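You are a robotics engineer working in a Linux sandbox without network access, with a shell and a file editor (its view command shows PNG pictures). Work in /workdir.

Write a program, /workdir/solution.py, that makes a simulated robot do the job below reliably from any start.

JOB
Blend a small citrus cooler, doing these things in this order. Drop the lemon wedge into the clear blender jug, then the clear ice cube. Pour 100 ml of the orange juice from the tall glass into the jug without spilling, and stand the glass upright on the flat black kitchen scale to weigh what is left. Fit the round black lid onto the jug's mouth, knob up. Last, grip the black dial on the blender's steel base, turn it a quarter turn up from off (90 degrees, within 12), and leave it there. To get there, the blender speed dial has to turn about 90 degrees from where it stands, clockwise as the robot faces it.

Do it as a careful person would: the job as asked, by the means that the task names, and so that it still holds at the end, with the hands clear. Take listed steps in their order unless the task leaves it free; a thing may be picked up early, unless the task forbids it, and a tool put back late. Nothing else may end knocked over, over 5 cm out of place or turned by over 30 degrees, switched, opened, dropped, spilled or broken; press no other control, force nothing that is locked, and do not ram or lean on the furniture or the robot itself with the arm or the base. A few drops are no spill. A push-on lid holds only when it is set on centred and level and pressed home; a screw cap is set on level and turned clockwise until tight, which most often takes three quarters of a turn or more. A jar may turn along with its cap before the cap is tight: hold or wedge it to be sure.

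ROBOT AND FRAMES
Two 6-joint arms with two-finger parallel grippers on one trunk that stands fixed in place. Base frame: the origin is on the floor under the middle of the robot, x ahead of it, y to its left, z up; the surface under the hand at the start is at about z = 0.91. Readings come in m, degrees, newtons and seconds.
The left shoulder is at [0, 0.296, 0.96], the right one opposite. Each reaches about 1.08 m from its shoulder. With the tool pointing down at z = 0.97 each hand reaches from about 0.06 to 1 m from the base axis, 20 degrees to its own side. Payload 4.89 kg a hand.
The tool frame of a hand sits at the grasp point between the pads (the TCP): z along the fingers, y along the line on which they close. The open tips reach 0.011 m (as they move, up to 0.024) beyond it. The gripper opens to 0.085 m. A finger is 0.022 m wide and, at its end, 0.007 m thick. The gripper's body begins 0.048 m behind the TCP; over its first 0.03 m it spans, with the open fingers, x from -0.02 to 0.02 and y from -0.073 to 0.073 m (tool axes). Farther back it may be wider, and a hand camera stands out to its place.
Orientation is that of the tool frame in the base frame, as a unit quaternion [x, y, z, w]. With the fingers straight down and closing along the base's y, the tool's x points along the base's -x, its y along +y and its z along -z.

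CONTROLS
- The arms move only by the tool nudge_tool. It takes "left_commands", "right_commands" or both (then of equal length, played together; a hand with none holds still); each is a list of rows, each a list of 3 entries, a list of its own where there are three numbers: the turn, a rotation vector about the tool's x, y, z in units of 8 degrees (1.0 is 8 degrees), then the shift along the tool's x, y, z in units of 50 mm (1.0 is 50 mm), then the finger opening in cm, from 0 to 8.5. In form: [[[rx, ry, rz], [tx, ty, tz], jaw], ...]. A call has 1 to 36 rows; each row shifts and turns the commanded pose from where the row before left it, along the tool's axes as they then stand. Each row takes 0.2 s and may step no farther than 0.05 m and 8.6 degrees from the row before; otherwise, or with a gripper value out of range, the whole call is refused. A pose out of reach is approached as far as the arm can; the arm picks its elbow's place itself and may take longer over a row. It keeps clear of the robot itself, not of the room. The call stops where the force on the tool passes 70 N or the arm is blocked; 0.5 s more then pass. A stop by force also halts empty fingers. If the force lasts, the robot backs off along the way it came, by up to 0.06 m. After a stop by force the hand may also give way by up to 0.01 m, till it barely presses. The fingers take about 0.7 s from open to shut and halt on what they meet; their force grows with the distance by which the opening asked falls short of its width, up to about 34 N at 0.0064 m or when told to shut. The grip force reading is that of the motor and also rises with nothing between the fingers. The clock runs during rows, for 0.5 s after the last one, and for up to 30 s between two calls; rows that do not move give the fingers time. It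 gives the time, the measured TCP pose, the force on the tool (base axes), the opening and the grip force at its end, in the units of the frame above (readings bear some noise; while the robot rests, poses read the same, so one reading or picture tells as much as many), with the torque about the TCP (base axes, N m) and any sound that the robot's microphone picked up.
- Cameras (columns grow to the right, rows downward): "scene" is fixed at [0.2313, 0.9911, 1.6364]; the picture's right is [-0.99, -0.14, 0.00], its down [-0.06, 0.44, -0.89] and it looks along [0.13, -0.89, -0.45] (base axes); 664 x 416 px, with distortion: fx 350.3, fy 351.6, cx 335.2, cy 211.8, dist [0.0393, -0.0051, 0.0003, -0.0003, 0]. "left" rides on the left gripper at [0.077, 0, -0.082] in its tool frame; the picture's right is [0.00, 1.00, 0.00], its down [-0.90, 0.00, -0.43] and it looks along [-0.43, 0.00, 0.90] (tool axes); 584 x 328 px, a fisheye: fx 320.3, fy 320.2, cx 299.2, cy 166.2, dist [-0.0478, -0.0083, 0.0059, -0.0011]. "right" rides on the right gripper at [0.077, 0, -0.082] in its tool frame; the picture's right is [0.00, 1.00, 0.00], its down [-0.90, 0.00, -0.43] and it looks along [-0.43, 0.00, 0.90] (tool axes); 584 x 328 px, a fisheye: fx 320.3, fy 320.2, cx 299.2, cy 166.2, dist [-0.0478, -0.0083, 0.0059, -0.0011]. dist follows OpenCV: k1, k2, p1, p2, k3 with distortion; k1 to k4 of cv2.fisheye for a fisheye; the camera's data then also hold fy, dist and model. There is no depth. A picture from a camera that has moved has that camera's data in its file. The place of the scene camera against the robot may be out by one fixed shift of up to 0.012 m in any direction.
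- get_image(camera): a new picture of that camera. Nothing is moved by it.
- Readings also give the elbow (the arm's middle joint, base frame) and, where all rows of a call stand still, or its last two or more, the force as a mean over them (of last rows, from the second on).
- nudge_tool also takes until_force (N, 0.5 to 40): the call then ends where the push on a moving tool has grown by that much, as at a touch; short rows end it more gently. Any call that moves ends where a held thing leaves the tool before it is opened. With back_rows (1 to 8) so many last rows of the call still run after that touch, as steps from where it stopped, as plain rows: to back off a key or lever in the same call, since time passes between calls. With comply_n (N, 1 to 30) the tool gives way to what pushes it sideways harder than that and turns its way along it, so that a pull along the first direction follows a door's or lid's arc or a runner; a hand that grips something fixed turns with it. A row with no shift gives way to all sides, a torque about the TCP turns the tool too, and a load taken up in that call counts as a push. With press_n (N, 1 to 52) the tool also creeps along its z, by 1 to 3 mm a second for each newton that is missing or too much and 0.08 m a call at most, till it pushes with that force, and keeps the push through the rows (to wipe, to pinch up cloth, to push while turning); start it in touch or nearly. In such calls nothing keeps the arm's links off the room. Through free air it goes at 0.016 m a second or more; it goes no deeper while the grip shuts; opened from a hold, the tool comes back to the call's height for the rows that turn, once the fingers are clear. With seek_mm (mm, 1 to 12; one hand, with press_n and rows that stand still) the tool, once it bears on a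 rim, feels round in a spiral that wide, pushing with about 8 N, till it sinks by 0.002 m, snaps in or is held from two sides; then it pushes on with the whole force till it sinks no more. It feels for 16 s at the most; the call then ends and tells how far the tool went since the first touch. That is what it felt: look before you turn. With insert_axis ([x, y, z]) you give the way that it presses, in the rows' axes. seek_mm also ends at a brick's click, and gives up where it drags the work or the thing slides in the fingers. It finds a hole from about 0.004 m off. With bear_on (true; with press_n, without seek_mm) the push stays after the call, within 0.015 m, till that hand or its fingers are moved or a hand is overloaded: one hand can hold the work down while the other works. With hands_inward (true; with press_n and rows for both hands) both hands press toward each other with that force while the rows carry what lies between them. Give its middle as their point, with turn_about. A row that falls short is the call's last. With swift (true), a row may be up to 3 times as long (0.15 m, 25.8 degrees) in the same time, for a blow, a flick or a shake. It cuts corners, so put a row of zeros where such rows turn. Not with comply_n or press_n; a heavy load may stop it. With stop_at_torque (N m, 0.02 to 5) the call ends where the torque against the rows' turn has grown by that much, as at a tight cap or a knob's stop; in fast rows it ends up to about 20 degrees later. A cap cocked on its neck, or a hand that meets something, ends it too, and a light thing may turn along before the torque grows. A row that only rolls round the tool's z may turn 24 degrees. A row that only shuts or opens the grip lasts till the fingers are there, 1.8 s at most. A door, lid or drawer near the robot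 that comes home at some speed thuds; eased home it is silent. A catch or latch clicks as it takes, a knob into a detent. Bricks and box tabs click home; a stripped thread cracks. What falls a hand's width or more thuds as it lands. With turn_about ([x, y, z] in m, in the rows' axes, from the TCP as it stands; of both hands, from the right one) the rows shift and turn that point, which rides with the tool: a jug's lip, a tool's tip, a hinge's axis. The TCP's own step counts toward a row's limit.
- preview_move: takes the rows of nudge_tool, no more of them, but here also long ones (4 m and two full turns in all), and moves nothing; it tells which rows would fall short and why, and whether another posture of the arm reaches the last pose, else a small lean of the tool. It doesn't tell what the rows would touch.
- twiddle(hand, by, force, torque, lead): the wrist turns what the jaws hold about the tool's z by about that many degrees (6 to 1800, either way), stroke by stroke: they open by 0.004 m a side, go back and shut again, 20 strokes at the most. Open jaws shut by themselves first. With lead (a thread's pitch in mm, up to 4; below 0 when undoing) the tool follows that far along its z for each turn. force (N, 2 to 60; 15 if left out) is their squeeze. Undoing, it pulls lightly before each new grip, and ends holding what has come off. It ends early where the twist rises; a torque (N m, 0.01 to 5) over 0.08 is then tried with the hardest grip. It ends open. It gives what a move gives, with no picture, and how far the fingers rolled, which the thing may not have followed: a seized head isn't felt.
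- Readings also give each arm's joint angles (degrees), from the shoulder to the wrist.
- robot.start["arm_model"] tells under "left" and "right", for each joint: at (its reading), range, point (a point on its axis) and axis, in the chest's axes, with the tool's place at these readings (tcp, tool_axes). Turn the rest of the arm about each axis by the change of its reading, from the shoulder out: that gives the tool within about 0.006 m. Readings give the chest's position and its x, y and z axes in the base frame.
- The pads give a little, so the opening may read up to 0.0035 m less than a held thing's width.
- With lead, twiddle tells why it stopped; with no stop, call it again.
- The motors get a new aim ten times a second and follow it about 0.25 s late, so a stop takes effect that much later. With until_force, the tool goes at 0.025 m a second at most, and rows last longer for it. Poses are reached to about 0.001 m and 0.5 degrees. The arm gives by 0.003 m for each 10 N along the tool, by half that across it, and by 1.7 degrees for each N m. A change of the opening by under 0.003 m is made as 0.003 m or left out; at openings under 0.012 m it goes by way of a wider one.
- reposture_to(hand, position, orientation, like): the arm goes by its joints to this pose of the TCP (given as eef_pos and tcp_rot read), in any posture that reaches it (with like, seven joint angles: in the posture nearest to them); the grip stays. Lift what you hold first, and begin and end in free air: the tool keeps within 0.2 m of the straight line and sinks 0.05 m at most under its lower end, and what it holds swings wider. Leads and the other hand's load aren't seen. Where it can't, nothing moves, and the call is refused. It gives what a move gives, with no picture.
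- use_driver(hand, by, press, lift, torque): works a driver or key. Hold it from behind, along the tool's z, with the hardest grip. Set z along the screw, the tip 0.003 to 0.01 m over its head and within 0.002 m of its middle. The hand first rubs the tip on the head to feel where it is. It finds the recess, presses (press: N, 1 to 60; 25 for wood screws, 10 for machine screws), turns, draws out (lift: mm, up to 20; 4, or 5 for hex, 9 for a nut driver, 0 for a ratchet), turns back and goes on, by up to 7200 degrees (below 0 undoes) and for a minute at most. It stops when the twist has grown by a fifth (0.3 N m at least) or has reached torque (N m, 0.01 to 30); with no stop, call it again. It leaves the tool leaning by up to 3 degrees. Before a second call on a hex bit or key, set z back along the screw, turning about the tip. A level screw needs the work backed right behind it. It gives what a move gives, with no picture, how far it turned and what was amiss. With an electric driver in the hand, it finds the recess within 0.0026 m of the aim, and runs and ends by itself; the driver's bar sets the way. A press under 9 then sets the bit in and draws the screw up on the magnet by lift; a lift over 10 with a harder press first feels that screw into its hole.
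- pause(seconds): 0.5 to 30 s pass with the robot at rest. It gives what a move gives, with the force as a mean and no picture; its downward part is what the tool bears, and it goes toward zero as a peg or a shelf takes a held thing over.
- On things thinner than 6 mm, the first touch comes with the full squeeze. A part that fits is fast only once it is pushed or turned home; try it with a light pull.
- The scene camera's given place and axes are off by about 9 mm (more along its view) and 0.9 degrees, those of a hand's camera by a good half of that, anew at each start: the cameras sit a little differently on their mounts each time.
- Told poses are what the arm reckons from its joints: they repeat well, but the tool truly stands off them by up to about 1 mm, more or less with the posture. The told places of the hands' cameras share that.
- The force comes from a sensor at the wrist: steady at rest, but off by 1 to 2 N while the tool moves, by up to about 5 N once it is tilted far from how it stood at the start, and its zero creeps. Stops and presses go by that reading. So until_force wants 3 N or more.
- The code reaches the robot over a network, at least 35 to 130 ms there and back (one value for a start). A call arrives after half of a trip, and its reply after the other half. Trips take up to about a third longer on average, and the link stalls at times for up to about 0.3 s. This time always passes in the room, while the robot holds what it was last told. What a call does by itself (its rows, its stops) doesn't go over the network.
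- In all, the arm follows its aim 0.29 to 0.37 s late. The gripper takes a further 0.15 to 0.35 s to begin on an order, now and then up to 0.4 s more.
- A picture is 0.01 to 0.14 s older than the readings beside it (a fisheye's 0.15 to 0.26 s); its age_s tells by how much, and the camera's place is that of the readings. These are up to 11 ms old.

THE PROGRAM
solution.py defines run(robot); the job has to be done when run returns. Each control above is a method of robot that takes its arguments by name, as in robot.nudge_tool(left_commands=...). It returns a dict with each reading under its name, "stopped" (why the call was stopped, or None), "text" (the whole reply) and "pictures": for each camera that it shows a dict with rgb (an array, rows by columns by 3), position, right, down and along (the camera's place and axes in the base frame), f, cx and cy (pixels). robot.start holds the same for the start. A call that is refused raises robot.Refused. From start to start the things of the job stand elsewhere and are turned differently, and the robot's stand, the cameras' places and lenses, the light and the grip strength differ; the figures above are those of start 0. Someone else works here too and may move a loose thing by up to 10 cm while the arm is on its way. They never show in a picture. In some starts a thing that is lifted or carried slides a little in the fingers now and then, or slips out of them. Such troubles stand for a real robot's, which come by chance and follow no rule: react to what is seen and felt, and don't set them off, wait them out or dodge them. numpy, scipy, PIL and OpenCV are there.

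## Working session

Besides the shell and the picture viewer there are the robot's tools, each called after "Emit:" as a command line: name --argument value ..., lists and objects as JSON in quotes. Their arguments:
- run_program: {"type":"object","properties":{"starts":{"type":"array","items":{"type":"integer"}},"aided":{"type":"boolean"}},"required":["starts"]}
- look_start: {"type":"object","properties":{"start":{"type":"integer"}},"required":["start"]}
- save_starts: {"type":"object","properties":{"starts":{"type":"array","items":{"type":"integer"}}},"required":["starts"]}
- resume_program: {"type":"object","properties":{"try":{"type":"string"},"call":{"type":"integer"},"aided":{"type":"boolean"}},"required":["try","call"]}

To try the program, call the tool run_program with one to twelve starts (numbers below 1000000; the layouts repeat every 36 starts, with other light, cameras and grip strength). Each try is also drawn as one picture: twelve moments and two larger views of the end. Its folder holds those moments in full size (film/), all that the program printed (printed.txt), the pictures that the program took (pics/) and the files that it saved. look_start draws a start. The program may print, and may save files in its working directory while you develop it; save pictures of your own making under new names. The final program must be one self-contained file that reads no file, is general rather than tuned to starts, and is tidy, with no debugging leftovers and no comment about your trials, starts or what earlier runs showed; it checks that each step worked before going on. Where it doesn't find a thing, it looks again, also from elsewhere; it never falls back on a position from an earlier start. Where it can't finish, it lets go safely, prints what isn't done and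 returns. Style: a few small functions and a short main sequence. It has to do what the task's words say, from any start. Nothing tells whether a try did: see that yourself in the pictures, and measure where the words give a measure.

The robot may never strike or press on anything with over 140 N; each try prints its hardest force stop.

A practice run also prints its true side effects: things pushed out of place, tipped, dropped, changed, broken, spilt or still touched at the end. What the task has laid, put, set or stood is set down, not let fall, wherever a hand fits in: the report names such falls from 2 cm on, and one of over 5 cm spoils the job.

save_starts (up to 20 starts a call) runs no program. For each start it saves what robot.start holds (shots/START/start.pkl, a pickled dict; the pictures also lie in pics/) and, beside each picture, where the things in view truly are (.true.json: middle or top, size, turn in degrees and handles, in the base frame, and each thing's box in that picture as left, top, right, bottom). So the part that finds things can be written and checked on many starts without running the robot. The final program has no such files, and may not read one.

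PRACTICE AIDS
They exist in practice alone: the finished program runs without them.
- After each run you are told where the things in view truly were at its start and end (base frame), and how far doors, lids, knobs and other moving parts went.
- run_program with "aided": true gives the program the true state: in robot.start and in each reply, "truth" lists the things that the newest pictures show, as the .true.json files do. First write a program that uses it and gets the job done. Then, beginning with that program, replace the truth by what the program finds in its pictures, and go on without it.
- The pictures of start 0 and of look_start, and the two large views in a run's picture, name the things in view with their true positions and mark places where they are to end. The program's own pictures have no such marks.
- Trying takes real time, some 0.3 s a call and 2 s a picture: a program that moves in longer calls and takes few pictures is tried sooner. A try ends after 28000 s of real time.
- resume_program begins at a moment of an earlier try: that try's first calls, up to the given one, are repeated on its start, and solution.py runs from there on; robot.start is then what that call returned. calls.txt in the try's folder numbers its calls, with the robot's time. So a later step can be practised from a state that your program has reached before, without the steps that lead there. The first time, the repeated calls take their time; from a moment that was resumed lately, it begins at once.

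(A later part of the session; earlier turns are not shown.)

View /workdir/dev/v.png

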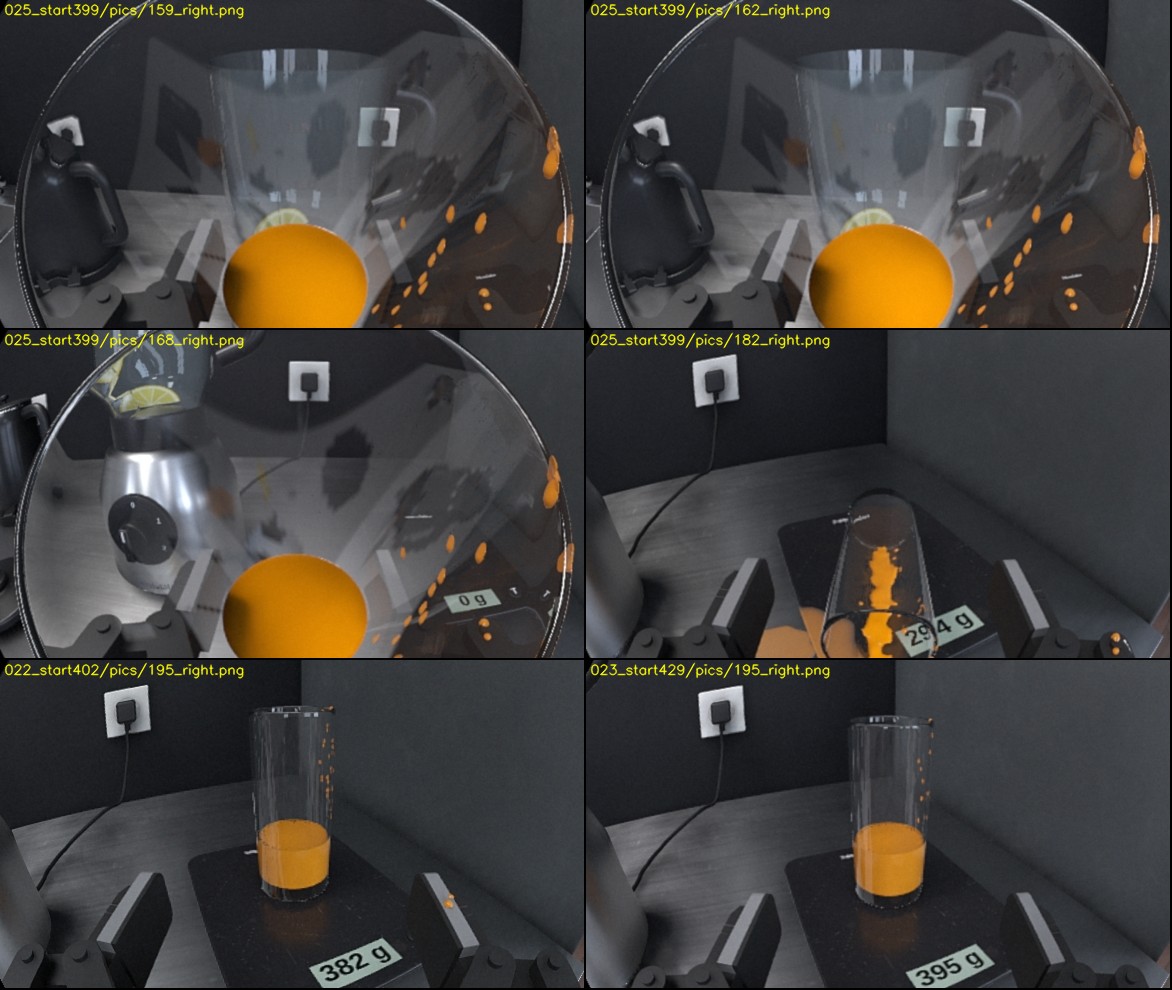

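View /workdir/runs/025_start399/film.png

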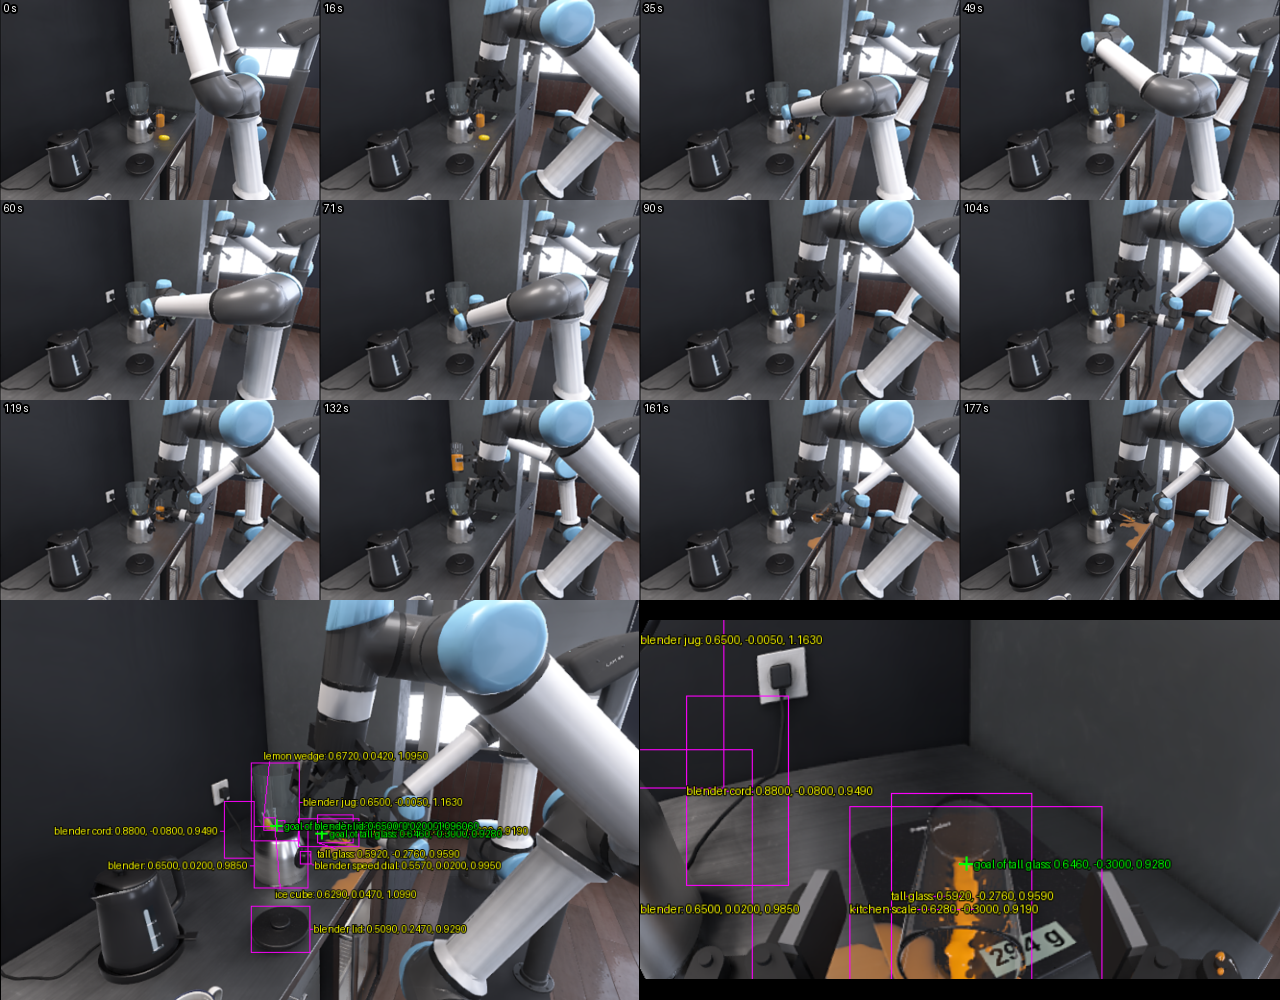

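```bash
cd /workdir; wc -l src/*.py; cat src/a_head.py src/b_arm.py
```

```text
  106 src/a_head.py
  277 src/b_arm.py
  114 src/c_view.py
  210 src/d_find.py
  165 src/e_kitchen.py
  349 src/f_job.py
 1221 total
"""Blend a citrus cooler: lemon, ice, 100 ml of juice, glass on the scale, lid, dial.

Things are found by fitting their outlines to the hand cameras' pictures. Moves are
checked against a simple model of the arms and of what stands on the counter.
Lengths are in metres and angles in degrees; places are in the base frame.
"""
from collections import namedtuple
from contextlib import suppress
from functools import lru_cache, partial
from itertools import product

import cv2
import numpy as np
from scipy.ndimage import map_coordinates
from scipy.optimize import least_squares
from scipy.sparse.csgraph import dijkstra
from scipy.spatial.distance import cdist
from scipy.spatial.transform import Rotation

COUNTER = 0.91
UP = np.array([0.0, 0.0, 1.0])

# Sizes of the things of the job; heights are above the floor.
JUG_RADIUS, JUG_TOP = 0.068, COUNTER + 0.355
DIAL_HEIGHT, DIAL_OUT, DIAL_SLOPE = COUNTER + 0.084, 0.081, 3.4
GLASS_RADIUS, GLASS_HEIGHT, GLASS_DEPTH = 0.032, 0.15, 0.138
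LID_RADIUS, LID_TOP, LID_PLUG = 0.073, COUNTER + 0.025, 0.012
PAN_TOP, PAN_BEHIND = COUNTER + 0.018, 0.018
ICE_SIDE = 0.025

Pose = namedtuple("Pose", "p R")


class Trouble(Exception):
    """A step did not go as it should."""


class NoWay(Trouble):
    """A move was not begun, for want of room or reach."""


def unit(v):
    return v / (np.linalg.norm(v, axis=-1, keepdims=True) + 1e-12)


def toward(heading):
    """The level direction with this heading."""
    a = np.radians(heading)
    return np.stack([np.cos(a), np.sin(a), 0 * a], -1)


def heading_of(v):
    return np.degrees(np.arctan2(v[1], v[0]))


def at(xy, z):
    return np.array([xy[0], xy[1], z])


def apart(a, b):
    """The level distance between two places."""
    return np.hypot(a[0] - b[0], a[1] - b[1])


def bore(height):
    """The glass's inner radius at this height over its floor."""
    return 0.027 + 0.03 * height


def level_hand(heading, pitch=0.0, roll=0.0):
    """Tool axes for fingers that point along a heading, with the camera on top."""
    forward = Rotation.from_euler("ZYX", [heading, pitch, roll], degrees=True).as_matrix()
    return forward @ np.array([[0.0, 0, 1], [0, -1, 0], [1, 0, 0]])


def hanging_hand(heading, lean=0.0, cant=0.0):
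    """Tool axes for fingers that point down, the camera behind; they lean along the heading and cant across it."""
    return level_hand(heading, 90 - lean, 180) @ Rotation.from_euler("x", cant, degrees=True).as_matrix()


def backed(pose, distance):
    return Pose(pose.p - distance * pose.R[:, 2], pose.R)


def raised(pose, height):
    return Pose(pose.p + height * UP, pose.R)


def between(a, b, shares):
    """Poses at these shares of the way from a to b."""
    turn = Rotation.from_matrix(a.R.T @ b.R).as_rotvec()
    turns = Rotation.from_rotvec(shares[:, None] * turn).as_matrix()
    return [Pose(a.p + k * (b.p - a.p), a.R @ r) for k, r in zip(shares, turns)]


def line(a, b, speed=0.2, spin=38.0, ease=False):
    """Poses from a to b, one for each row of 0.2 s."""
    angle = np.degrees(Rotation.from_matrix(a.R.T @ b.R).magnitude())
    seconds = max(np.linalg.norm(b.p - a.p) / speed, angle / spin)
    count = int(np.ceil(5 * seconds * (1.5 if ease else 1))) + (2 if ease else 0)
    s = np.linspace(0, 1, max(count, 1) + 1)[1:]
    return between(a, b, s * s * (3 - 2 * s) if ease else s)


def chain(poses, **pace):
    return [pose for a, b in zip(poses, poses[1:]) for pose in line(a, b, **pace)]


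# ---------------------------------------------------------------- arms

CAMERA = np.array([0.077, 0.0, -0.082])
CAMERA_TILT = 25.5
OPEN = 0.085
NO_LOAD = np.zeros((0, 4))

# Joint angles by which the wrist swings over between its two postures, all in front of the counter.
TO_LEVEL_POSTURE = [(33, -15, 0, 85, 40, -20, 10), (51, -25, 0, 114, -1, -141, 0)]
TO_HANGING_POSTURE = [(29, 15, 0, 45, 215, -25, -125), (29, 0, 0, 60, 130, 25, -45), (30, -20, 0, 80, 71, 94, 20)]


def tip_reach(gap):
    """How far the finger tips stand beyond the TCP at this opening."""
    return 0.024 - 0.013 * (gap / OPEN) ** 2.5


def hand_balls(gap):
    """Balls (x, y, z, radius) in tool axes that cover the gripper and its camera."""
    tip, half = tip_reach(gap), gap / 2
    finger = [(x * (0.011 - r), half + r - 0.001, tip - z, r)
              for x in (-1, 1) for z, r in ((0.005, 0.005), (0.017, 0.0065), (0.03, 0.008))]
    finger += [(0, half + 0.012, tip - 0.046, 0.017), (0, 0.035 + 0.23 * gap, -0.058, 0.021),
               (0, 0.043, -0.082, 0.023)]
    body = [(0, 0, -0.08, 0.032), (0, 0, -0.115, 0.043), (0, 0, -0.155, 0.045), (0, 0, -0.2, 0.045),
            (0, 0, -0.26, 0.044), (0.082, 0, -0.092, 0.032), (0.055, 0, -0.125, 0.025)]
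    return np.array(finger + [(x, -y, z, r) for x, y, z, r in finger] + body)


def block(xy, radius, top, half=(0.0, 0.0), bottom=0.0):
    """An upright obstacle: a rectangle of these half sides, grown by the radius."""
    return [xy[0], xy[1], half[0], half[1], radius, bottom, top]


def distance_to(blocks, points):
    """The distance from each point to the nearest block; below zero inside one."""
    b, p = np.array(blocks), points[..., None, :]
    side = np.linalg.norm(np.maximum(np.abs(p[..., :2] - b[:, :2]) - b[:, 2:4], 0), axis=-1) - b[:, 4]
    over = np.maximum(p[..., 2] - b[:, 6], b[:, 5] - p[..., 2])
    outside = np.hypot(np.maximum(side, 0), np.maximum(over, 0))
    return (outside + np.minimum(np.maximum(side, over), 0)).min(-1)


class Arm:
    """One arm with its gripper and camera."""

    def __init__(self, robot, name):
        self.robot, self.name = robot, name
        self.side = 1 if name == "left" else -1
        self.reply = robot.start
        self.model, self.chest = robot.start["arm_model"][name], np.array(robot.start["chest position"])
        self.shoulder = self.chest + self.model["point"][0]
        self.opening = OPEN
        self.load = NO_LOAD
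        self.taken_at = None
        self.slid = 0.0  # how far the held thing has slid down in the fingers
        self.mounts = []
        self.other = None

    @property
    def pose(self):
        axes = Rotation.from_quat(self.reply[self.name + "_tcp_rot"]).as_matrix()
        return Pose(np.array(self.reply[self.name + "_eef_pos"]), axes)

    @property
    def gap(self):
        return self.reply[self.name + "_finger_gap"]

    @property
    def flipped(self):
        """Whether the wrist is in its posture for a level hand."""
        return self.reply[self.name + "_joint angles"][5] < 0

    @property
    def home(self):
        """A pose in front of the counter that overlooks it and leaves room for the other arm."""
        if self.flipped:
            return Pose(np.array([0.33, -0.17, 1.25]), level_hand(0))
        if self.side > 0:
            return Pose(np.array([0.32, 0.36, 1.34]), hanging_hand(-25, 12))
        return Pose(np.array([0.29, -0.15, 1.34]), hanging_hand(10, 12))

    def distance(self, pose):
        return np.linalg.norm(self.pose.p - pose.p)

    def heading_to(self, place):
        """The heading of the arm's plane when the hand is over this place."""
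        d = place[:2] - self.shoulder[:2]
        return heading_of(d) + self.side * np.degrees(np.arcsin(min(0.134 / np.linalg.norm(d), 1)))

    def skeleton(self, p, R):
        """Elbow and wrist joints for these tool poses, and whether the joints can take them."""
        z = R[:, :, 2]
        wrist3 = p - 0.242 * z
        d = wrist3 - self.shoulder
        span = np.hypot(d[:, 0], d[:, 1])
        plane = np.degrees(np.arctan2(d[:, 1], d[:, 0]) + self.side * np.arcsin(np.minimum(0.134 / span, 1)))
        across = toward(plane + 90)
        link = unit(np.cross(z, across)) * (-1 if self.flipped else 1)
        wrist2 = wrist3 - 0.1 * link
        wrist1 = wrist2 + 0.127 * self.side * across
        out, high = ((wrist1 - self.shoulder) * toward(plane)).sum(1), wrist1[:, 2] - self.shoulder[2]
        reach = np.hypot(out, high)
        rise = np.arctan2(high, out) + np.arccos(np.clip((0.425**2 + reach**2 - 0.392**2) / (0.85 * reach), -1, 1))
        elbow = self.shoulder + 0.425 * (np.cos(rise)[:, None] * toward(plane) + np.sin(rise)[:, None] * UP)
        forearm, bend = (np.degrees(np.arctan2(v[:, 2], (v * toward(plane)).sum(1))) for v in (wrist1 - elbow, link))
        unwound = ((R[:, :, 0] * link).sum(1) < np.cos(np.radians(10))) & ((bend - forearm + 155) % 360 < 338)
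        able = (span > 0.17) & (reach < 0.81) & (reach > 0.17) & unwound & (np.abs((z * across).sum(1)) < 0.96)
        return elbow - 0.138 * self.side * across, elbow, wrist1, wrist2, wrist3, able

    def balls(self, poses, gap):
        """Centres and radii of balls that cover the arm at each pose, and which poses it can take."""
        p, R = np.array([q.p for q in poses]), np.array([q.R for q in poses])
        housing, elbow, wrist1, wrist2, wrist3, able = self.skeleton(p, R)
        hand = np.vstack([hand_balls(gap), self.load])
        links = [(a + s * (b - a), radius) for a, b, steps, radius in [
            (housing, self.shoulder + housing - elbow, (0, 0.2, 0.4), 0.066),
            (elbow, wrist1, np.linspace(0, 0.9, 10), 0.042),
            (wrist1, wrist2, (-0.15, 0.25, 0.65), 0.042),
            (wrist2, wrist3, (-0.2, 0.25, 0.65), 0.042)] for s in steps]
        centres, radii = zip(*links)
        centres = np.concatenate([p[:, None] + hand[:, :3] @ R.transpose(0, 2, 1), np.stack(centres, 1)], 1)
        return centres, np.r_[hand[:, 3], radii], able

    def clearance(self, poses, blocks, gap=None):
        """The free room round the arm at each pose; -1 where it cannot take the pose."""
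        centres, radii, able = self.balls(poses, self.gap if gap is None else gap)
        others, sizes, _ = self.other.balls([self.other.pose], OPEN)
        big = sizes > 0.015
        to_other = (np.linalg.norm(centres[:, :, None] - others[0, big], axis=-1) - sizes[big]).min(-1) - 0.02
        room = np.minimum(distance_to(blocks, centres), to_other) - radii
        return np.where(able, room.min(1), -1.0)

    def commands(self, poses):
        """The rows that lead from the present pose through these."""
        rows = []
        for last, pose in zip([self.pose] + poses, poses):
            turn = Rotation.from_matrix(last.R.T @ pose.R).as_rotvec(degrees=True)
            shift = last.R.T @ (pose.p - last.p)
            rows.append([(turn / 8).tolist(), (shift / 0.05).tolist(), 100 * self.opening])
        return {self.name + "_commands": rows}

    def reaches(self, poses):
        """Whether the robot expects to get through these poses without falling short."""
        spaced = poses[::-1][::1 + len(poses) // 37][::-1]
        return "would fall short" not in self.robot.preview_move(**self.commands(spaced))["text"]

    def follow(self, poses, **options):
        """Play the poses as rows; gives the reason if the robot stopped on the way."""
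        if not self.reaches(poses):
            raise NoWay(f"the {self.name} hand cannot reach where it is to go")
        for first in range(0, len(poses), 36):
            self.reply = self.robot.nudge_tool(**self.commands(poses[first:first + 36]), **options)
            stopped = self.reply["stopped"]
            if stopped:
                if "left the tool" in stopped:
                    self.jaws(self.opening)
                return stopped
        return None

    def move(self, poses):
        """Play the poses and make sure that the hand got to the last one."""
        stopped = self.follow(poses)
        if not stopped and 0.002 < self.distance(poses[-1]) < 0.03:
            stopped = self.follow(line(self.pose, poses[-1], speed=0.1))
        if stopped or self.distance(poses[-1]) > 0.008:
            raise Trouble(f"the {self.name} hand did not get where it was sent ({stopped})")

    def go(self, goal, **pace):
        self.move(line(self.pose, goal, **pace))

    def feel(self, goal, force, speed=0.025):
        """Creep toward the goal; tells whether the hand met something first."""
        return bool(self.follow(line(self.pose, goal, speed), until_force=force))

    def jaws(self, opening):
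        self.opening = opening
        self.reply = self.robot.nudge_tool(**{self.name + "_commands": [[[0, 0, 0], [0, 0, 0], 100 * opening]]})

    def wait(self, seconds):
        self.reply = self.robot.pause(seconds=seconds)

    def grip(self, name, widths, load=NO_LOAD):
        """Shut the fingers on a thing and make sure that they hold something of its width."""
        self.jaws(0)
        if not widths[0] < self.gap < widths[1]:
            raise Trouble(f"the fingers shut to {self.gap:.3f} m, not on the {name}")
        self.taken_at, self.load = self.pose, load

    def release(self, opening):
        self.taken_at, self.load, self.slid = None, NO_LOAD, 0.0
        self.jaws(opening)

    @property
    def holding(self):
        return self.taken_at is not None and self.gap > 0.008

    def waypoints(self, goal, count):
        """Poses that a route to the goal may pass: behind and above its ends, and strewn between them."""
        ends = [self.pose, goal, self.home]
        poses = ends + [step(end, d) for end in ends[:2] for step in (backed, raised) for d in (0.03, 0.08, 0.16)]
        rng = np.random.default_rng(0)
        for _ in range(count):
            a, b = (ends[i] for i in rng.choice(3, 2, replace=False, p=[0.4, 0.4, 0.2]))
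            along, turned = np.clip(rng.uniform(-0.3, 1.3) + rng.normal(0, [0, 0.5]), 0, 1)
            aside = rng.uniform([-0.14, -0.1, -0.03], [0.05, 0.1, 0.16]) * rng.uniform(0.3, 1)
            tilt = Rotation.from_rotvec(rng.normal(0, 0.1, 3) * (not self.flipped)).as_matrix()
            poses.append(Pose(a.p + along * (b.p - a.p) + aside, between(a, b, np.array([turned]))[0].R @ tilt))
        return poses

    def route(self, goal, blocks, margin, count):
        """The shortest way over the waypoints that keeps the margin from the blocks, or None."""
        nodes = self.waypoints(goal, count)
        ends = list(zip(nodes[:2], self.clearance(nodes[:2], blocks)))

        def clear(poses):
            points = np.array([pose.p for pose in poses])
            near = [max(room, -0.03) + 0.15 * np.linalg.norm(points - end.p, axis=1) for end, room in ends]
            return self.clearance(poses, blocks) > np.minimum(np.minimum(*near) - 0.003, margin)

        nodes = nodes[:2] + [node for node, free in zip(nodes[2:], clear(nodes[2:])) if free][:400]
        p, R = np.array([q.p for q in nodes]), np.array([q.R.ravel() for q in nodes])
        length, passed = cdist(p, p) + 0.1 * cdist(R, R), set()
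        cost = 0.02 + length + length**2 * count / 200
        for _ in range(400):
            before, way = dijkstra(cost, indices=1, return_predecessors=True)[1], [0]
            while way[-1] != 1 and before[0] >= 0:
                way.append(before[way[-1]])
            for i, j in set(zip(way, way[1:])) - passed:
                passed.add((i, j))
                if not clear(line(nodes[i], nodes[j], speed=0.07, spin=20)).all():
                    cost[i, j] = cost[j, i] = np.inf
            if np.isfinite(cost[way[:-1], way[1:]]).all():
                return [nodes[i] for i in way] if len(way) > 1 else None
        return None

    def travel(self, goal, blocks, speed=0.2, **pace):
        """Go to the goal by a route that keeps clear of the blocks; slowly if it is narrow."""
        if self.distance(goal) < 0.002 and np.abs(self.pose.R - goal.R).max() < 0.01:
            return None
        for margin, count in ((0.03, 0), (0.025, 200), (0.015, 0), (0.015, 600), (0.008, 0), (0.008, 1500)):
            way = self.route(goal, blocks, margin, count)
            if way and self.reaches(way[1:]):
                return self.move(chain(way, speed=min(speed, 8 * margin), **pace))
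        raise NoWay(f"there is no clear way for the {self.name} hand")

    def change_posture(self, stages):
        """Go through these sets of joint angles."""
        for joints in stages:
            p, axes = np.array(self.model["tcp"]), Rotation.from_matrix(np.transpose(self.model["tool_axes"]))
            for point, axis, angle in zip(*(np.array(column)[::-1] for column in (
                    self.model["point"], self.model["axis"], np.subtract(joints, self.model["at"])))):
                turn = Rotation.from_rotvec(angle * axis, degrees=True)
                p, axes = point + turn.apply(p - point), turn * axes
            self.reply = self.robot.reposture_to(hand=self.name, position=(self.chest + p).tolist(),
                                                 orientation=axes.as_quat().tolist(), like=list(joints))
            if self.reply["stopped"]:
                raise Trouble(f"the {self.name} arm was stopped while it changed its posture")

    def view(self, reply):
        """The hand camera's picture in a reply; the first few also tell how the camera sits on the hand."""
        picture = reply["pictures"][self.name]
        if len(self.mounts) < 5 and self.gap > OPEN - 0.001:
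            self.mounts.append(camera_mount(View(picture, self.pose, self.gap, np.zeros(6))))
        return View(picture, self.pose, self.gap, np.median(self.mounts or [np.zeros(6)], axis=0))

    def look(self):
        self.wait(0.5)
        return self.view(self.robot.get_image(camera=self.name))


def viewpoint(target, heading, pitch, distance):
    """The pose of a hanging hand whose camera looks at the target from this side and distance."""
    axes = hanging_hand(heading, 90 - CAMERA_TILT - pitch)
    return Pose(target - distance * level_hand(heading, pitch)[:, 2] - axes @ CAMERA, axes)
```

```bash
cd /workdir; cat src/c_view.py src/d_find.py
```

```text
# ---------------------------------------------------------------- pictures

class View:
    """A picture from a hand's fisheye camera, corrected for how the camera sits on its mount."""

    def __init__(self, picture, pose, gap, mount):
        self.pose = pose
        self.focal = np.array([picture["f"], picture["fy"]])
        self.middle = np.array([picture["cx"], picture["cy"]]) - 0.5
        self.bend = [*picture["dist"][::-1], 1]
        self.rgb = cv2.GaussianBlur(np.asarray(picture["rgb"], np.float32), (0, 0), 0.7)
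        self.shade = np.log(self.rgb.mean(2) + 12)
        self.warmth = (self.rgb[..., :2].mean(2) - self.rgb[..., 2]) / (self.rgb.max(2) + 20)
        self.remount(mount)
        self.free = np.pad(np.ones(np.subtract(self.shade.shape, 6), np.float32), 3)
        for solid in finger_solids(gap):
            self.free *= self.outside(pose.p + solid @ pose.R.T)

    def remount(self, mount):
        """Shift and turn the camera from its place on the hand; both in tool axes."""
        tilt = Rotation.from_euler("y", -CAMERA_TILT, degrees=True).as_matrix()
        axes = Rotation.from_rotvec(mount[3:]).as_matrix() @ tilt @ np.array([[0.0, -1, 0], [1, 0, 0], [0, 0, 1]])
        self.eye, self.axes = self.pose.p + self.pose.R @ (CAMERA + mount[:3]), self.pose.R @ axes
        return self

    def pixels(self, points):
        q = (points - self.eye) @ self.axes
        r = np.hypot(q[..., 0], q[..., 1]) + 1e-12
        angle = np.minimum(np.arctan2(r, q[..., 2]), 1.3)
        return self.middle + self.focal * q[..., :2] * (angle * np.polyval(self.bend, angle**2) / r)[..., None]

    def ground(self, pixels, z):
        """Where the rays through these pixels meet the level plane at height z."""
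        d = (np.asarray(pixels, float) - self.middle) / self.focal
        bent = angle = np.linalg.norm(d, axis=-1, keepdims=True)
        for _ in range(6):
            angle = bent / np.polyval(self.bend, angle**2)
        ray = np.concatenate([unit(d) * np.sin(angle), np.cos(angle)], -1) @ self.axes.T
        return self.eye + ray * (z - self.eye[2]) / np.minimum(ray[..., 2:], -1e-3)

    def outside(self, solid, margin=3):
        """A mask of the pixels that do not show the convex solid with these corners."""
        mask = np.ones_like(self.shade)
        ahead = solid[unit(solid - self.eye) @ self.axes[:, 2] > 0.3]
        if len(ahead) > 2:
            hull = cv2.convexHull(self.pixels(ahead).round().astype(np.int32))
            cv2.polylines(cv2.fillConvexPoly(mask, hull, 0), [hull], True, 0, 2 * margin)
        return mask

    def edges(self, outline):
        """Pixels of an outline's points and the picture's direction to the outline's outer side."""
        ends = self.pixels(outline)
        along = unit(ends[..., 1, :] - ends[..., 0, :])
        return ends[..., 0, :], along[..., ::-1] * [-1, 1]

    def steps(self, image, outline, width):
        """How much the image rises outward across each point of the outline, and whether that is in view."""
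        spots, outward = self.edges(outline)
        return sample(image, spots + width * outward) - sample(image, spots - width * outward), sample(self.free, spots)


def sample(image, spots):
    return map_coordinates(image, [spots[..., 1], spots[..., 0]], order=1)


def finger_solids(gap):
    """Corners of two convex solids for each finger, in tool axes."""
    tip, half = tip_reach(gap), gap / 2
    parts = [[(x, half + y, tip - z) for x in (-width, width) for y, z in section] for width, section in [
        (0.012, [(-0.001, -0.001), (0.008, -0.001), (0.022, 0.04), (-0.001, 0.04)]),
        (0.02, [(-0.022, 0.045), (0.035, 0.045), (0.05, 0.065), (-0.022, 0.065)])]]
    return [np.array(part) * [1, side, 1] for part in parts for side in (1, -1)]


def path(points):
    """An outline through these points: each is paired with one a little farther on."""
    return np.stack([points[..., :-1, :], points[..., :-1, :] + 0.01 * np.diff(points, axis=-2)], -2) \
        + np.diff(points, axis=-2)[..., None, :] / 2


def polygon(corners, spacing):
    """The outline of a closed polygon; seen from outside, it runs anticlockwise."""
    corners = np.array(corners, float)
    return np.concatenate([path(np.linspace(a, b, 2 + int(np.linalg.norm(b - a) / spacing)))
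                           for a, b in zip(corners, np.roll(corners, -1, 0))])


def arc(radius, z, headings):
    """The outline of a level circle round the origin, at these headings."""
    return np.stack([radius * toward(headings + turn) for turn in (0, 0.2)], -2) + z * UP


def camera_mount(view):
    """How the camera sits on the hand, from the bright sides of the open finger tips."""
    strips = np.concatenate([polygon([(0.0115, a, -0.026), (0.0115, b, -0.026), (0.0115, b, 0.0081), (0.0115, a, 0.0081)],
                                     0.0012) for a, b in ((0.0439, 0.0491), (-0.0491, -0.0439))])
    strips = view.pose.p + strips @ view.pose.R.T
    shifts = np.array(list(product(np.arange(-0.015, 0.0151, 0.001), repeat=3)))
    step, _ = view.steps(np.exp(view.shade / 2), strips[::3] - (shifts @ view.pose.R.T)[:, None, None], 1.5)
    mount = np.r_[shifts[np.tanh(step / 1.8).mean(1).argmin()], 0, 0, 0]
    for reach in (4, 3, 2):
        spots, outward = view.remount(mount).edges(strips)
        offsets = np.arange(-reach, reach + 0.1, 0.25)
        profile = sample(np.exp(view.shade), spots[:, None] + offsets[:, None] * outward[:, None])
        fall = profile[:, :-4] - profile[:, 4:]
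        found = spots + offsets[fall.argmax(1) + 2, None] * outward
        good = (fall.max(1) > 2) & (fall.argmax(1) > 0) & (fall.argmax(1) < fall.shape[1] - 1)

        def misfit(m):
            return np.r_[((view.remount(m).pixels(strips[:, 0]) - found) * outward).sum(1)[good], m[3:] / 0.005]
        mount = least_squares(misfit, mount, loss="soft_l1", f_scale=0.3, x_scale=0.001).x
    return mount


# ---------------------------------------------------------------- finding things

def agreement(views, image, outline, contrast):
    """A score from -1 to 1 for each row of parameters: does the image step up outward across its outline?"""
    def score(rows, blur):
        total, seen = 0.0, 0.0
        for view in views:
            points = outline(view, rows)
            away = np.linalg.norm(points[:, :1, 0] - view.eye, axis=-1, keepdims=True)
            step, free = view.steps(getattr(view, image), points, np.maximum(1.0, 0.8 * blur * view.focal[0] / away))
            total, seen = total + (np.tanh(step / contrast) * free).mean(1), seen + free.mean(1)
        return total / np.maximum(seen + 0.05, 0.45 * len(views) ** 0.5)
    return score


def grid(*ranges):
    """All rows of parameters within these (low, high, step) ranges."""
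    return np.stack(np.meshgrid(*[np.arange(a, b + 1e-9, step) for a, b, step in ranges]), -1).reshape(-1, len(ranges))


def with_each(places, *values):
    """Rows of parameters: each place with each of these values."""
    return np.c_[np.repeat(places, len(values), axis=0), np.tile(values, len(places))]


def best_fit(score, rows, steps):
    """The row of parameters that scores best, refined by ever finer steps, and its score."""
    values = np.concatenate([score(part, steps[0]) for part in np.array_split(rows, 1 + len(rows) // 2000)])
    moves, fits = grid(*[(-1, 1, 1)] * len(steps)), []
    for _ in range(3):
        row, step = rows[values.argmax()], np.array(steps, float)
        values[np.linalg.norm(rows[:, :2] - row[:2], axis=1) < 2.5 * steps[0]] = -9
        while step[0] > 0.00015:
            for _ in range(4):
                row = row + step * moves[(score(row + step * moves, step[0]) - 1e-6 * np.abs(moves).sum(1)).argmax()]
            step /= 2
        fits.append((score(row[None], 0)[0], row))
    return max(fits, key=lambda fit: fit[0])[::-1]


def placed(outline, rows):
    """The outline moved to each row's x and y, and turned by its third entry if it has one."""
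    turns = Rotation.from_euler("z", rows[:, 2] if rows.shape[1] > 2 else 0 * rows[:, 0], degrees=True).as_matrix()
    return outline @ turns.transpose(0, 2, 1)[:, None] + (rows[:, :2] @ np.eye(2, 3))[:, None, None]


def drum_outline(view, places, foot, top, counts):
    """The outline of an upright drum at each place; its foot and top are (radius, height)."""
    to_eye = view.eye[:2] - places
    facing = heading_of(to_eye.T)[:, None]
    half = np.degrees(np.arccos(np.minimum(top[0] / np.linalg.norm(to_eye, axis=1, keepdims=True), 1)))
    near, side, far = ((np.arange(count) + 0.5) / max(count, 1) for count in counts)
    headings = np.hstack([half * (2 * near - 1), half + 0 * side, half + (360 - 2 * half) * far, 0 * side - half])
    share = np.r_[0 * near, side, 1 + 0 * far, side]
    onward = np.repeat([[0.2, 0], [0, 0.01], [0.2, 0], [0, -0.01]], np.array(counts)[[0, 1, 2, 1]], axis=0)
    points = []
    for turn, rise in (0 * onward.T, onward.T):
        radius, z = ((a + (b - a) * (share + rise))[..., None] for a, b in zip(foot, top))
        points.append(radius * toward(facing + headings + turn) + z * UP)
    return np.stack(points, -2) + (places @ np.eye(2, 3))[:, None, None]


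def plate_outline():
    """The black plate round the dial, from the blender's axis."""
    axes = Rotation.from_euler("y", DIAL_SLOPE - 90, degrees=True).as_matrix()
    return arc(0.0362, 0, np.arange(0, 360, 10)) @ axes.T + [-0.0785, 0, DIAL_HEIGHT - 0.0005]


def fit_blender(views, places):
    """Where the blender's axis stands, from the dial's plate and the black collar on the steel."""
    def outline(view, rows):
        return np.concatenate([placed(plate_outline(), rows),
                               drum_outline(view, rows, (0.052, COUNTER + 0.15), (0.052, COUNTER + 0.17), (14, 0, 0))], 1)
    return best_fit(agreement(views, "shade", outline, 0.5), places, (0.006, 0.006))


def fit_lid(views, places, base=COUNTER):
    """The middle of the black lid whose underside is at this height."""
    def outline(view, rows):
        return drum_outline(view, rows, (LID_RADIUS, base + 0.0123), (LID_RADIUS, base + 0.0218), (20, 0, 24))
    return best_fit(agreement(views, "shade", outline, 0.2), places, (0.006, 0.006))


def fit_scale(views, places):
    """The scale's middle and turn, from its dark slab and its bright display."""
    slab = polygon([(x * 0.109, y * 0.084, PAN_TOP - 0.003) for x, y in ((1, 1), (-1, 1), (-1, -1), (1, -1))], 0.022)
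    display = polygon([(x * 0.0126 - 0.0856, y * 0.0304, PAN_TOP) for x, y in ((1, 1), (1, -1), (-1, -1), (-1, 1))], 0.007)
    outline = np.concatenate([slab, display])
    score = agreement(views, "shade", lambda view, rows: placed(outline, rows), 0.3)
    return best_fit(score, with_each(places, -12, 0, 12), (0.008, 0.008, 6))


def juice_agreement(views, base, counts):
    """The score of rows (x, y, depth) for the orange column in a glass whose foot is at this height."""
    def outline(view, rows):
        depth, floor = rows[:, 2:], base + GLASS_HEIGHT - GLASS_DEPTH
        return drum_outline(view, rows[:, :2], (bore(0), floor), (bore(depth), floor + depth), counts)
    return agreement(views, "warmth", outline, -0.2)


def fit_juice(views, places, base=COUNTER):
    """Where the glass stands and how deep its juice is."""
    rows = with_each(places, *np.arange(0.02, 0.13, 0.02))
    row, score = best_fit(juice_agreement(views, base, (10, 12, 14)), rows, (0.008, 0.008, 0.008))
    return row, score * (row[2] > 0.025)


def fit_depth(view, foot):
    """How deep the juice is in a glass whose foot is known to be here, from the far edge of its surface."""
    rows = with_each(foot[None, :2], *np.arange(0.002, GLASS_DEPTH, 0.0002))
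    scores = juice_agreement([view], foot[2], (0, 0, 30))(rows, 0)
    return rows[scores.argmax(), 2], scores.max()


def fit_pointer(view, blender):
    """How far the white stripe on the dial is turned clockwise from straight up."""
    axes = level_hand(0, DIAL_SLOPE)
    stripe = polygon([(0.003, -0.0012, 0), (0.003, 0.0012, 0), (0.014, 0.0012, 0), (0.014, -0.0012, 0)], 0.0015)
    middle = at(blender - [DIAL_OUT, 0], DIAL_HEIGHT) - 0.024 * axes[:, 2]
    score = agreement([view], "shade", lambda view, rows: middle + placed(stripe, rows) @ axes.T, -0.5)
    row, fit = best_fit(score, grid((-0.003, 0.003, 0.001), (-0.003, 0.003, 0.001), (-30, 150, 5)), (0.001, 0.001, 5))
    return row[2], fit


def counter_mask(view, corner, blocks):
    """A mask of the pixels that show the bare counter, whose front right corner is given."""
    rows, columns = np.indices(view.shade.shape)
    ground = view.ground(np.stack([columns, rows], -1), COUNTER)
    mask = view.free * (ground[..., :2] > corner + [0.009, 0.025]).all(-1) * (np.linalg.norm(ground - view.eye, axis=-1) < 0.9)
    around = toward(np.arange(7.5, 360, 15))
    for x, y, half_x, half_y, radius, bottom, top in blocks:
        ring = [x, y, 0] + np.sign(around) * [half_x, half_y, 0] + (radius + 0.002) * around
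        mask *= view.outside(np.vstack([ring + max(bottom, COUNTER) * UP, ring + top * UP]))
    return cv2.erode(mask, np.ones((3, 3)))


def yellow_patches(view):
    """The outlines, in pixels, of yellow patches of a lemon wedge's size, with and without their darker parts."""
    red, green, blue = view.rgb.transpose(2, 0, 1)
    yellow = view.counter * (2 * green - red - blue) / (view.rgb.max(2) + 20) > 0.15
    brightest = cv2.dilate(green * yellow, np.ones((81, 81)))
    for share in (0.3, 0.55):
        mask = cv2.medianBlur(np.uint8(yellow & (green > share * brightest)), 3)
        mask = cv2.morphologyEx(mask, cv2.MORPH_CLOSE, np.ones((9, 9)))
        for contour in cv2.findContours(mask, cv2.RETR_EXTERNAL, cv2.CHAIN_APPROX_NONE)[0]:
            if 5e-4 < cv2.contourArea(np.float32(view.ground(contour[:, 0], COUNTER + 0.012)[:, :2])) < 4e-3:
                yield contour[:, 0]


def fit_wedge(view, patch):
    """The middle and turn of the wedge that has this outline, and the share of it that shows and fits."""
    along, around = np.radians(grid((0, 180, 15), (0, 75, 15))).T
    radius = 0.0265 * np.abs(np.sin(along))**0.85
    wedge = np.c_[0.036 * np.cos(along), radius * np.cos(around) - 0.0105, radius * np.sin(around) + COUNTER]
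    ways = toward(np.arange(0, 360, 15))[:, :2]
    outermost = patch[(patch @ ways.T).argmax(0)]
    cut_off = sample(view.counter, outermost + 2.5 * ways) < 0.5
    middle = view.ground(patch, COUNTER + 0.012).mean(0)

    def misfit(row):
        spots = view.pixels(placed(wedge[:, None], row[None])[0, :, 0])
        over = (spots @ ways.T).max(0) - (outermost * ways).sum(1) + 0.5
        return np.where(cut_off & (over > 0), 0.1, 1) * over * np.linalg.norm(middle - view.eye) / view.focal[0]
    fits = [least_squares(misfit, [*middle[:2], turn], loss="soft_l1", f_scale=0.001, x_scale=[1, 1, 2000])
            for turn in range(0, 360, 90)]
    fit = min(fits, key=lambda fit: fit.cost)
    return fit.x, np.mean(~cut_off / (1 + (fit.fun / 0.003)**4))


def fit_lemon(views, places):
    """The wedge's middle and turn, from the view that shows it best."""
    fits = [fit_wedge(view, patch) for view in views for patch in yellow_patches(view)]
    fits = [fit for fit in fits if apart(places.T, fit[0]).min() < 0.015]
    return max(fits, key=lambda fit: fit[1], default=(None, 0.0))


def glints(view):
    """How much each pixel of the bare counter stands out as a fine line, from 0 to 1, and where that can be told."""
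    grey = np.sqrt(view.rgb.mean(2) + 30)
    fine = cv2.GaussianBlur((grey - cv2.GaussianBlur(grey, (0, 0), 1.2))**2, (0, 0), 0.6)
    glare = view.rgb.min(2) > max(0.97 * np.percentile(view.rgb.min(2), 99.8), 180)
    shown = view.counter * ~glare
    return shown * fine / (fine + 30 * np.median(fine[~glare]) + 0.0005), shown


def fit_ice(views, places):
    """The ice cube's middle and turn: its edges glint, and the counter round it is smooth."""
    half = ICE_SIDE / 2 - 0.001
    wire = np.array([np.roll([a, b, c], k) for a, b, c, k in product((-0.7, 0, 0.7), (-1, 1), (-1, 1), range(3))])
    ring = np.r_[0.031 * toward(np.arange(0, 360, 20)), 0.038 * toward(np.arange(10, 360, 20))]
    points = np.r_[half * wire, ring] + (COUNTER + ICE_SIDE / 2) * UP
    layers = [(view, *glints(view)) for view in views]

    @lru_cache(None)
    def softened(k, width):
        return cv2.GaussianBlur(layers[k][1], (0, 0), width) if width else layers[k][1]

    def score(rows, blur):
        total = seen = 0.0
        for k, (view, _, mask) in enumerate(layers):
            spots = view.pixels(placed(points[:, None], rows)[:, :, 0])
            glint, shown = (np.reshape(sample(image, spots), (len(rows), 2, -1)).mean(2)
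                            for image in (softened(k, round(400 * blur)), mask))
            weight = (0.25 / np.linalg.norm(rows[:, :2] @ np.eye(2, 3) + COUNTER * UP - view.eye, axis=1))**2
            total = total + weight * (glint[:, 0] - 1.3 * glint[:, 1] * shown[:, 0] / (shown[:, 1] + 0.01))
            seen = seen + weight * np.sqrt(shown[:, 0])
        return total / np.maximum(seen, 0.6)
    return best_fit(score, with_each(places, 0, 45), (0.004, 0.004, 24))
```

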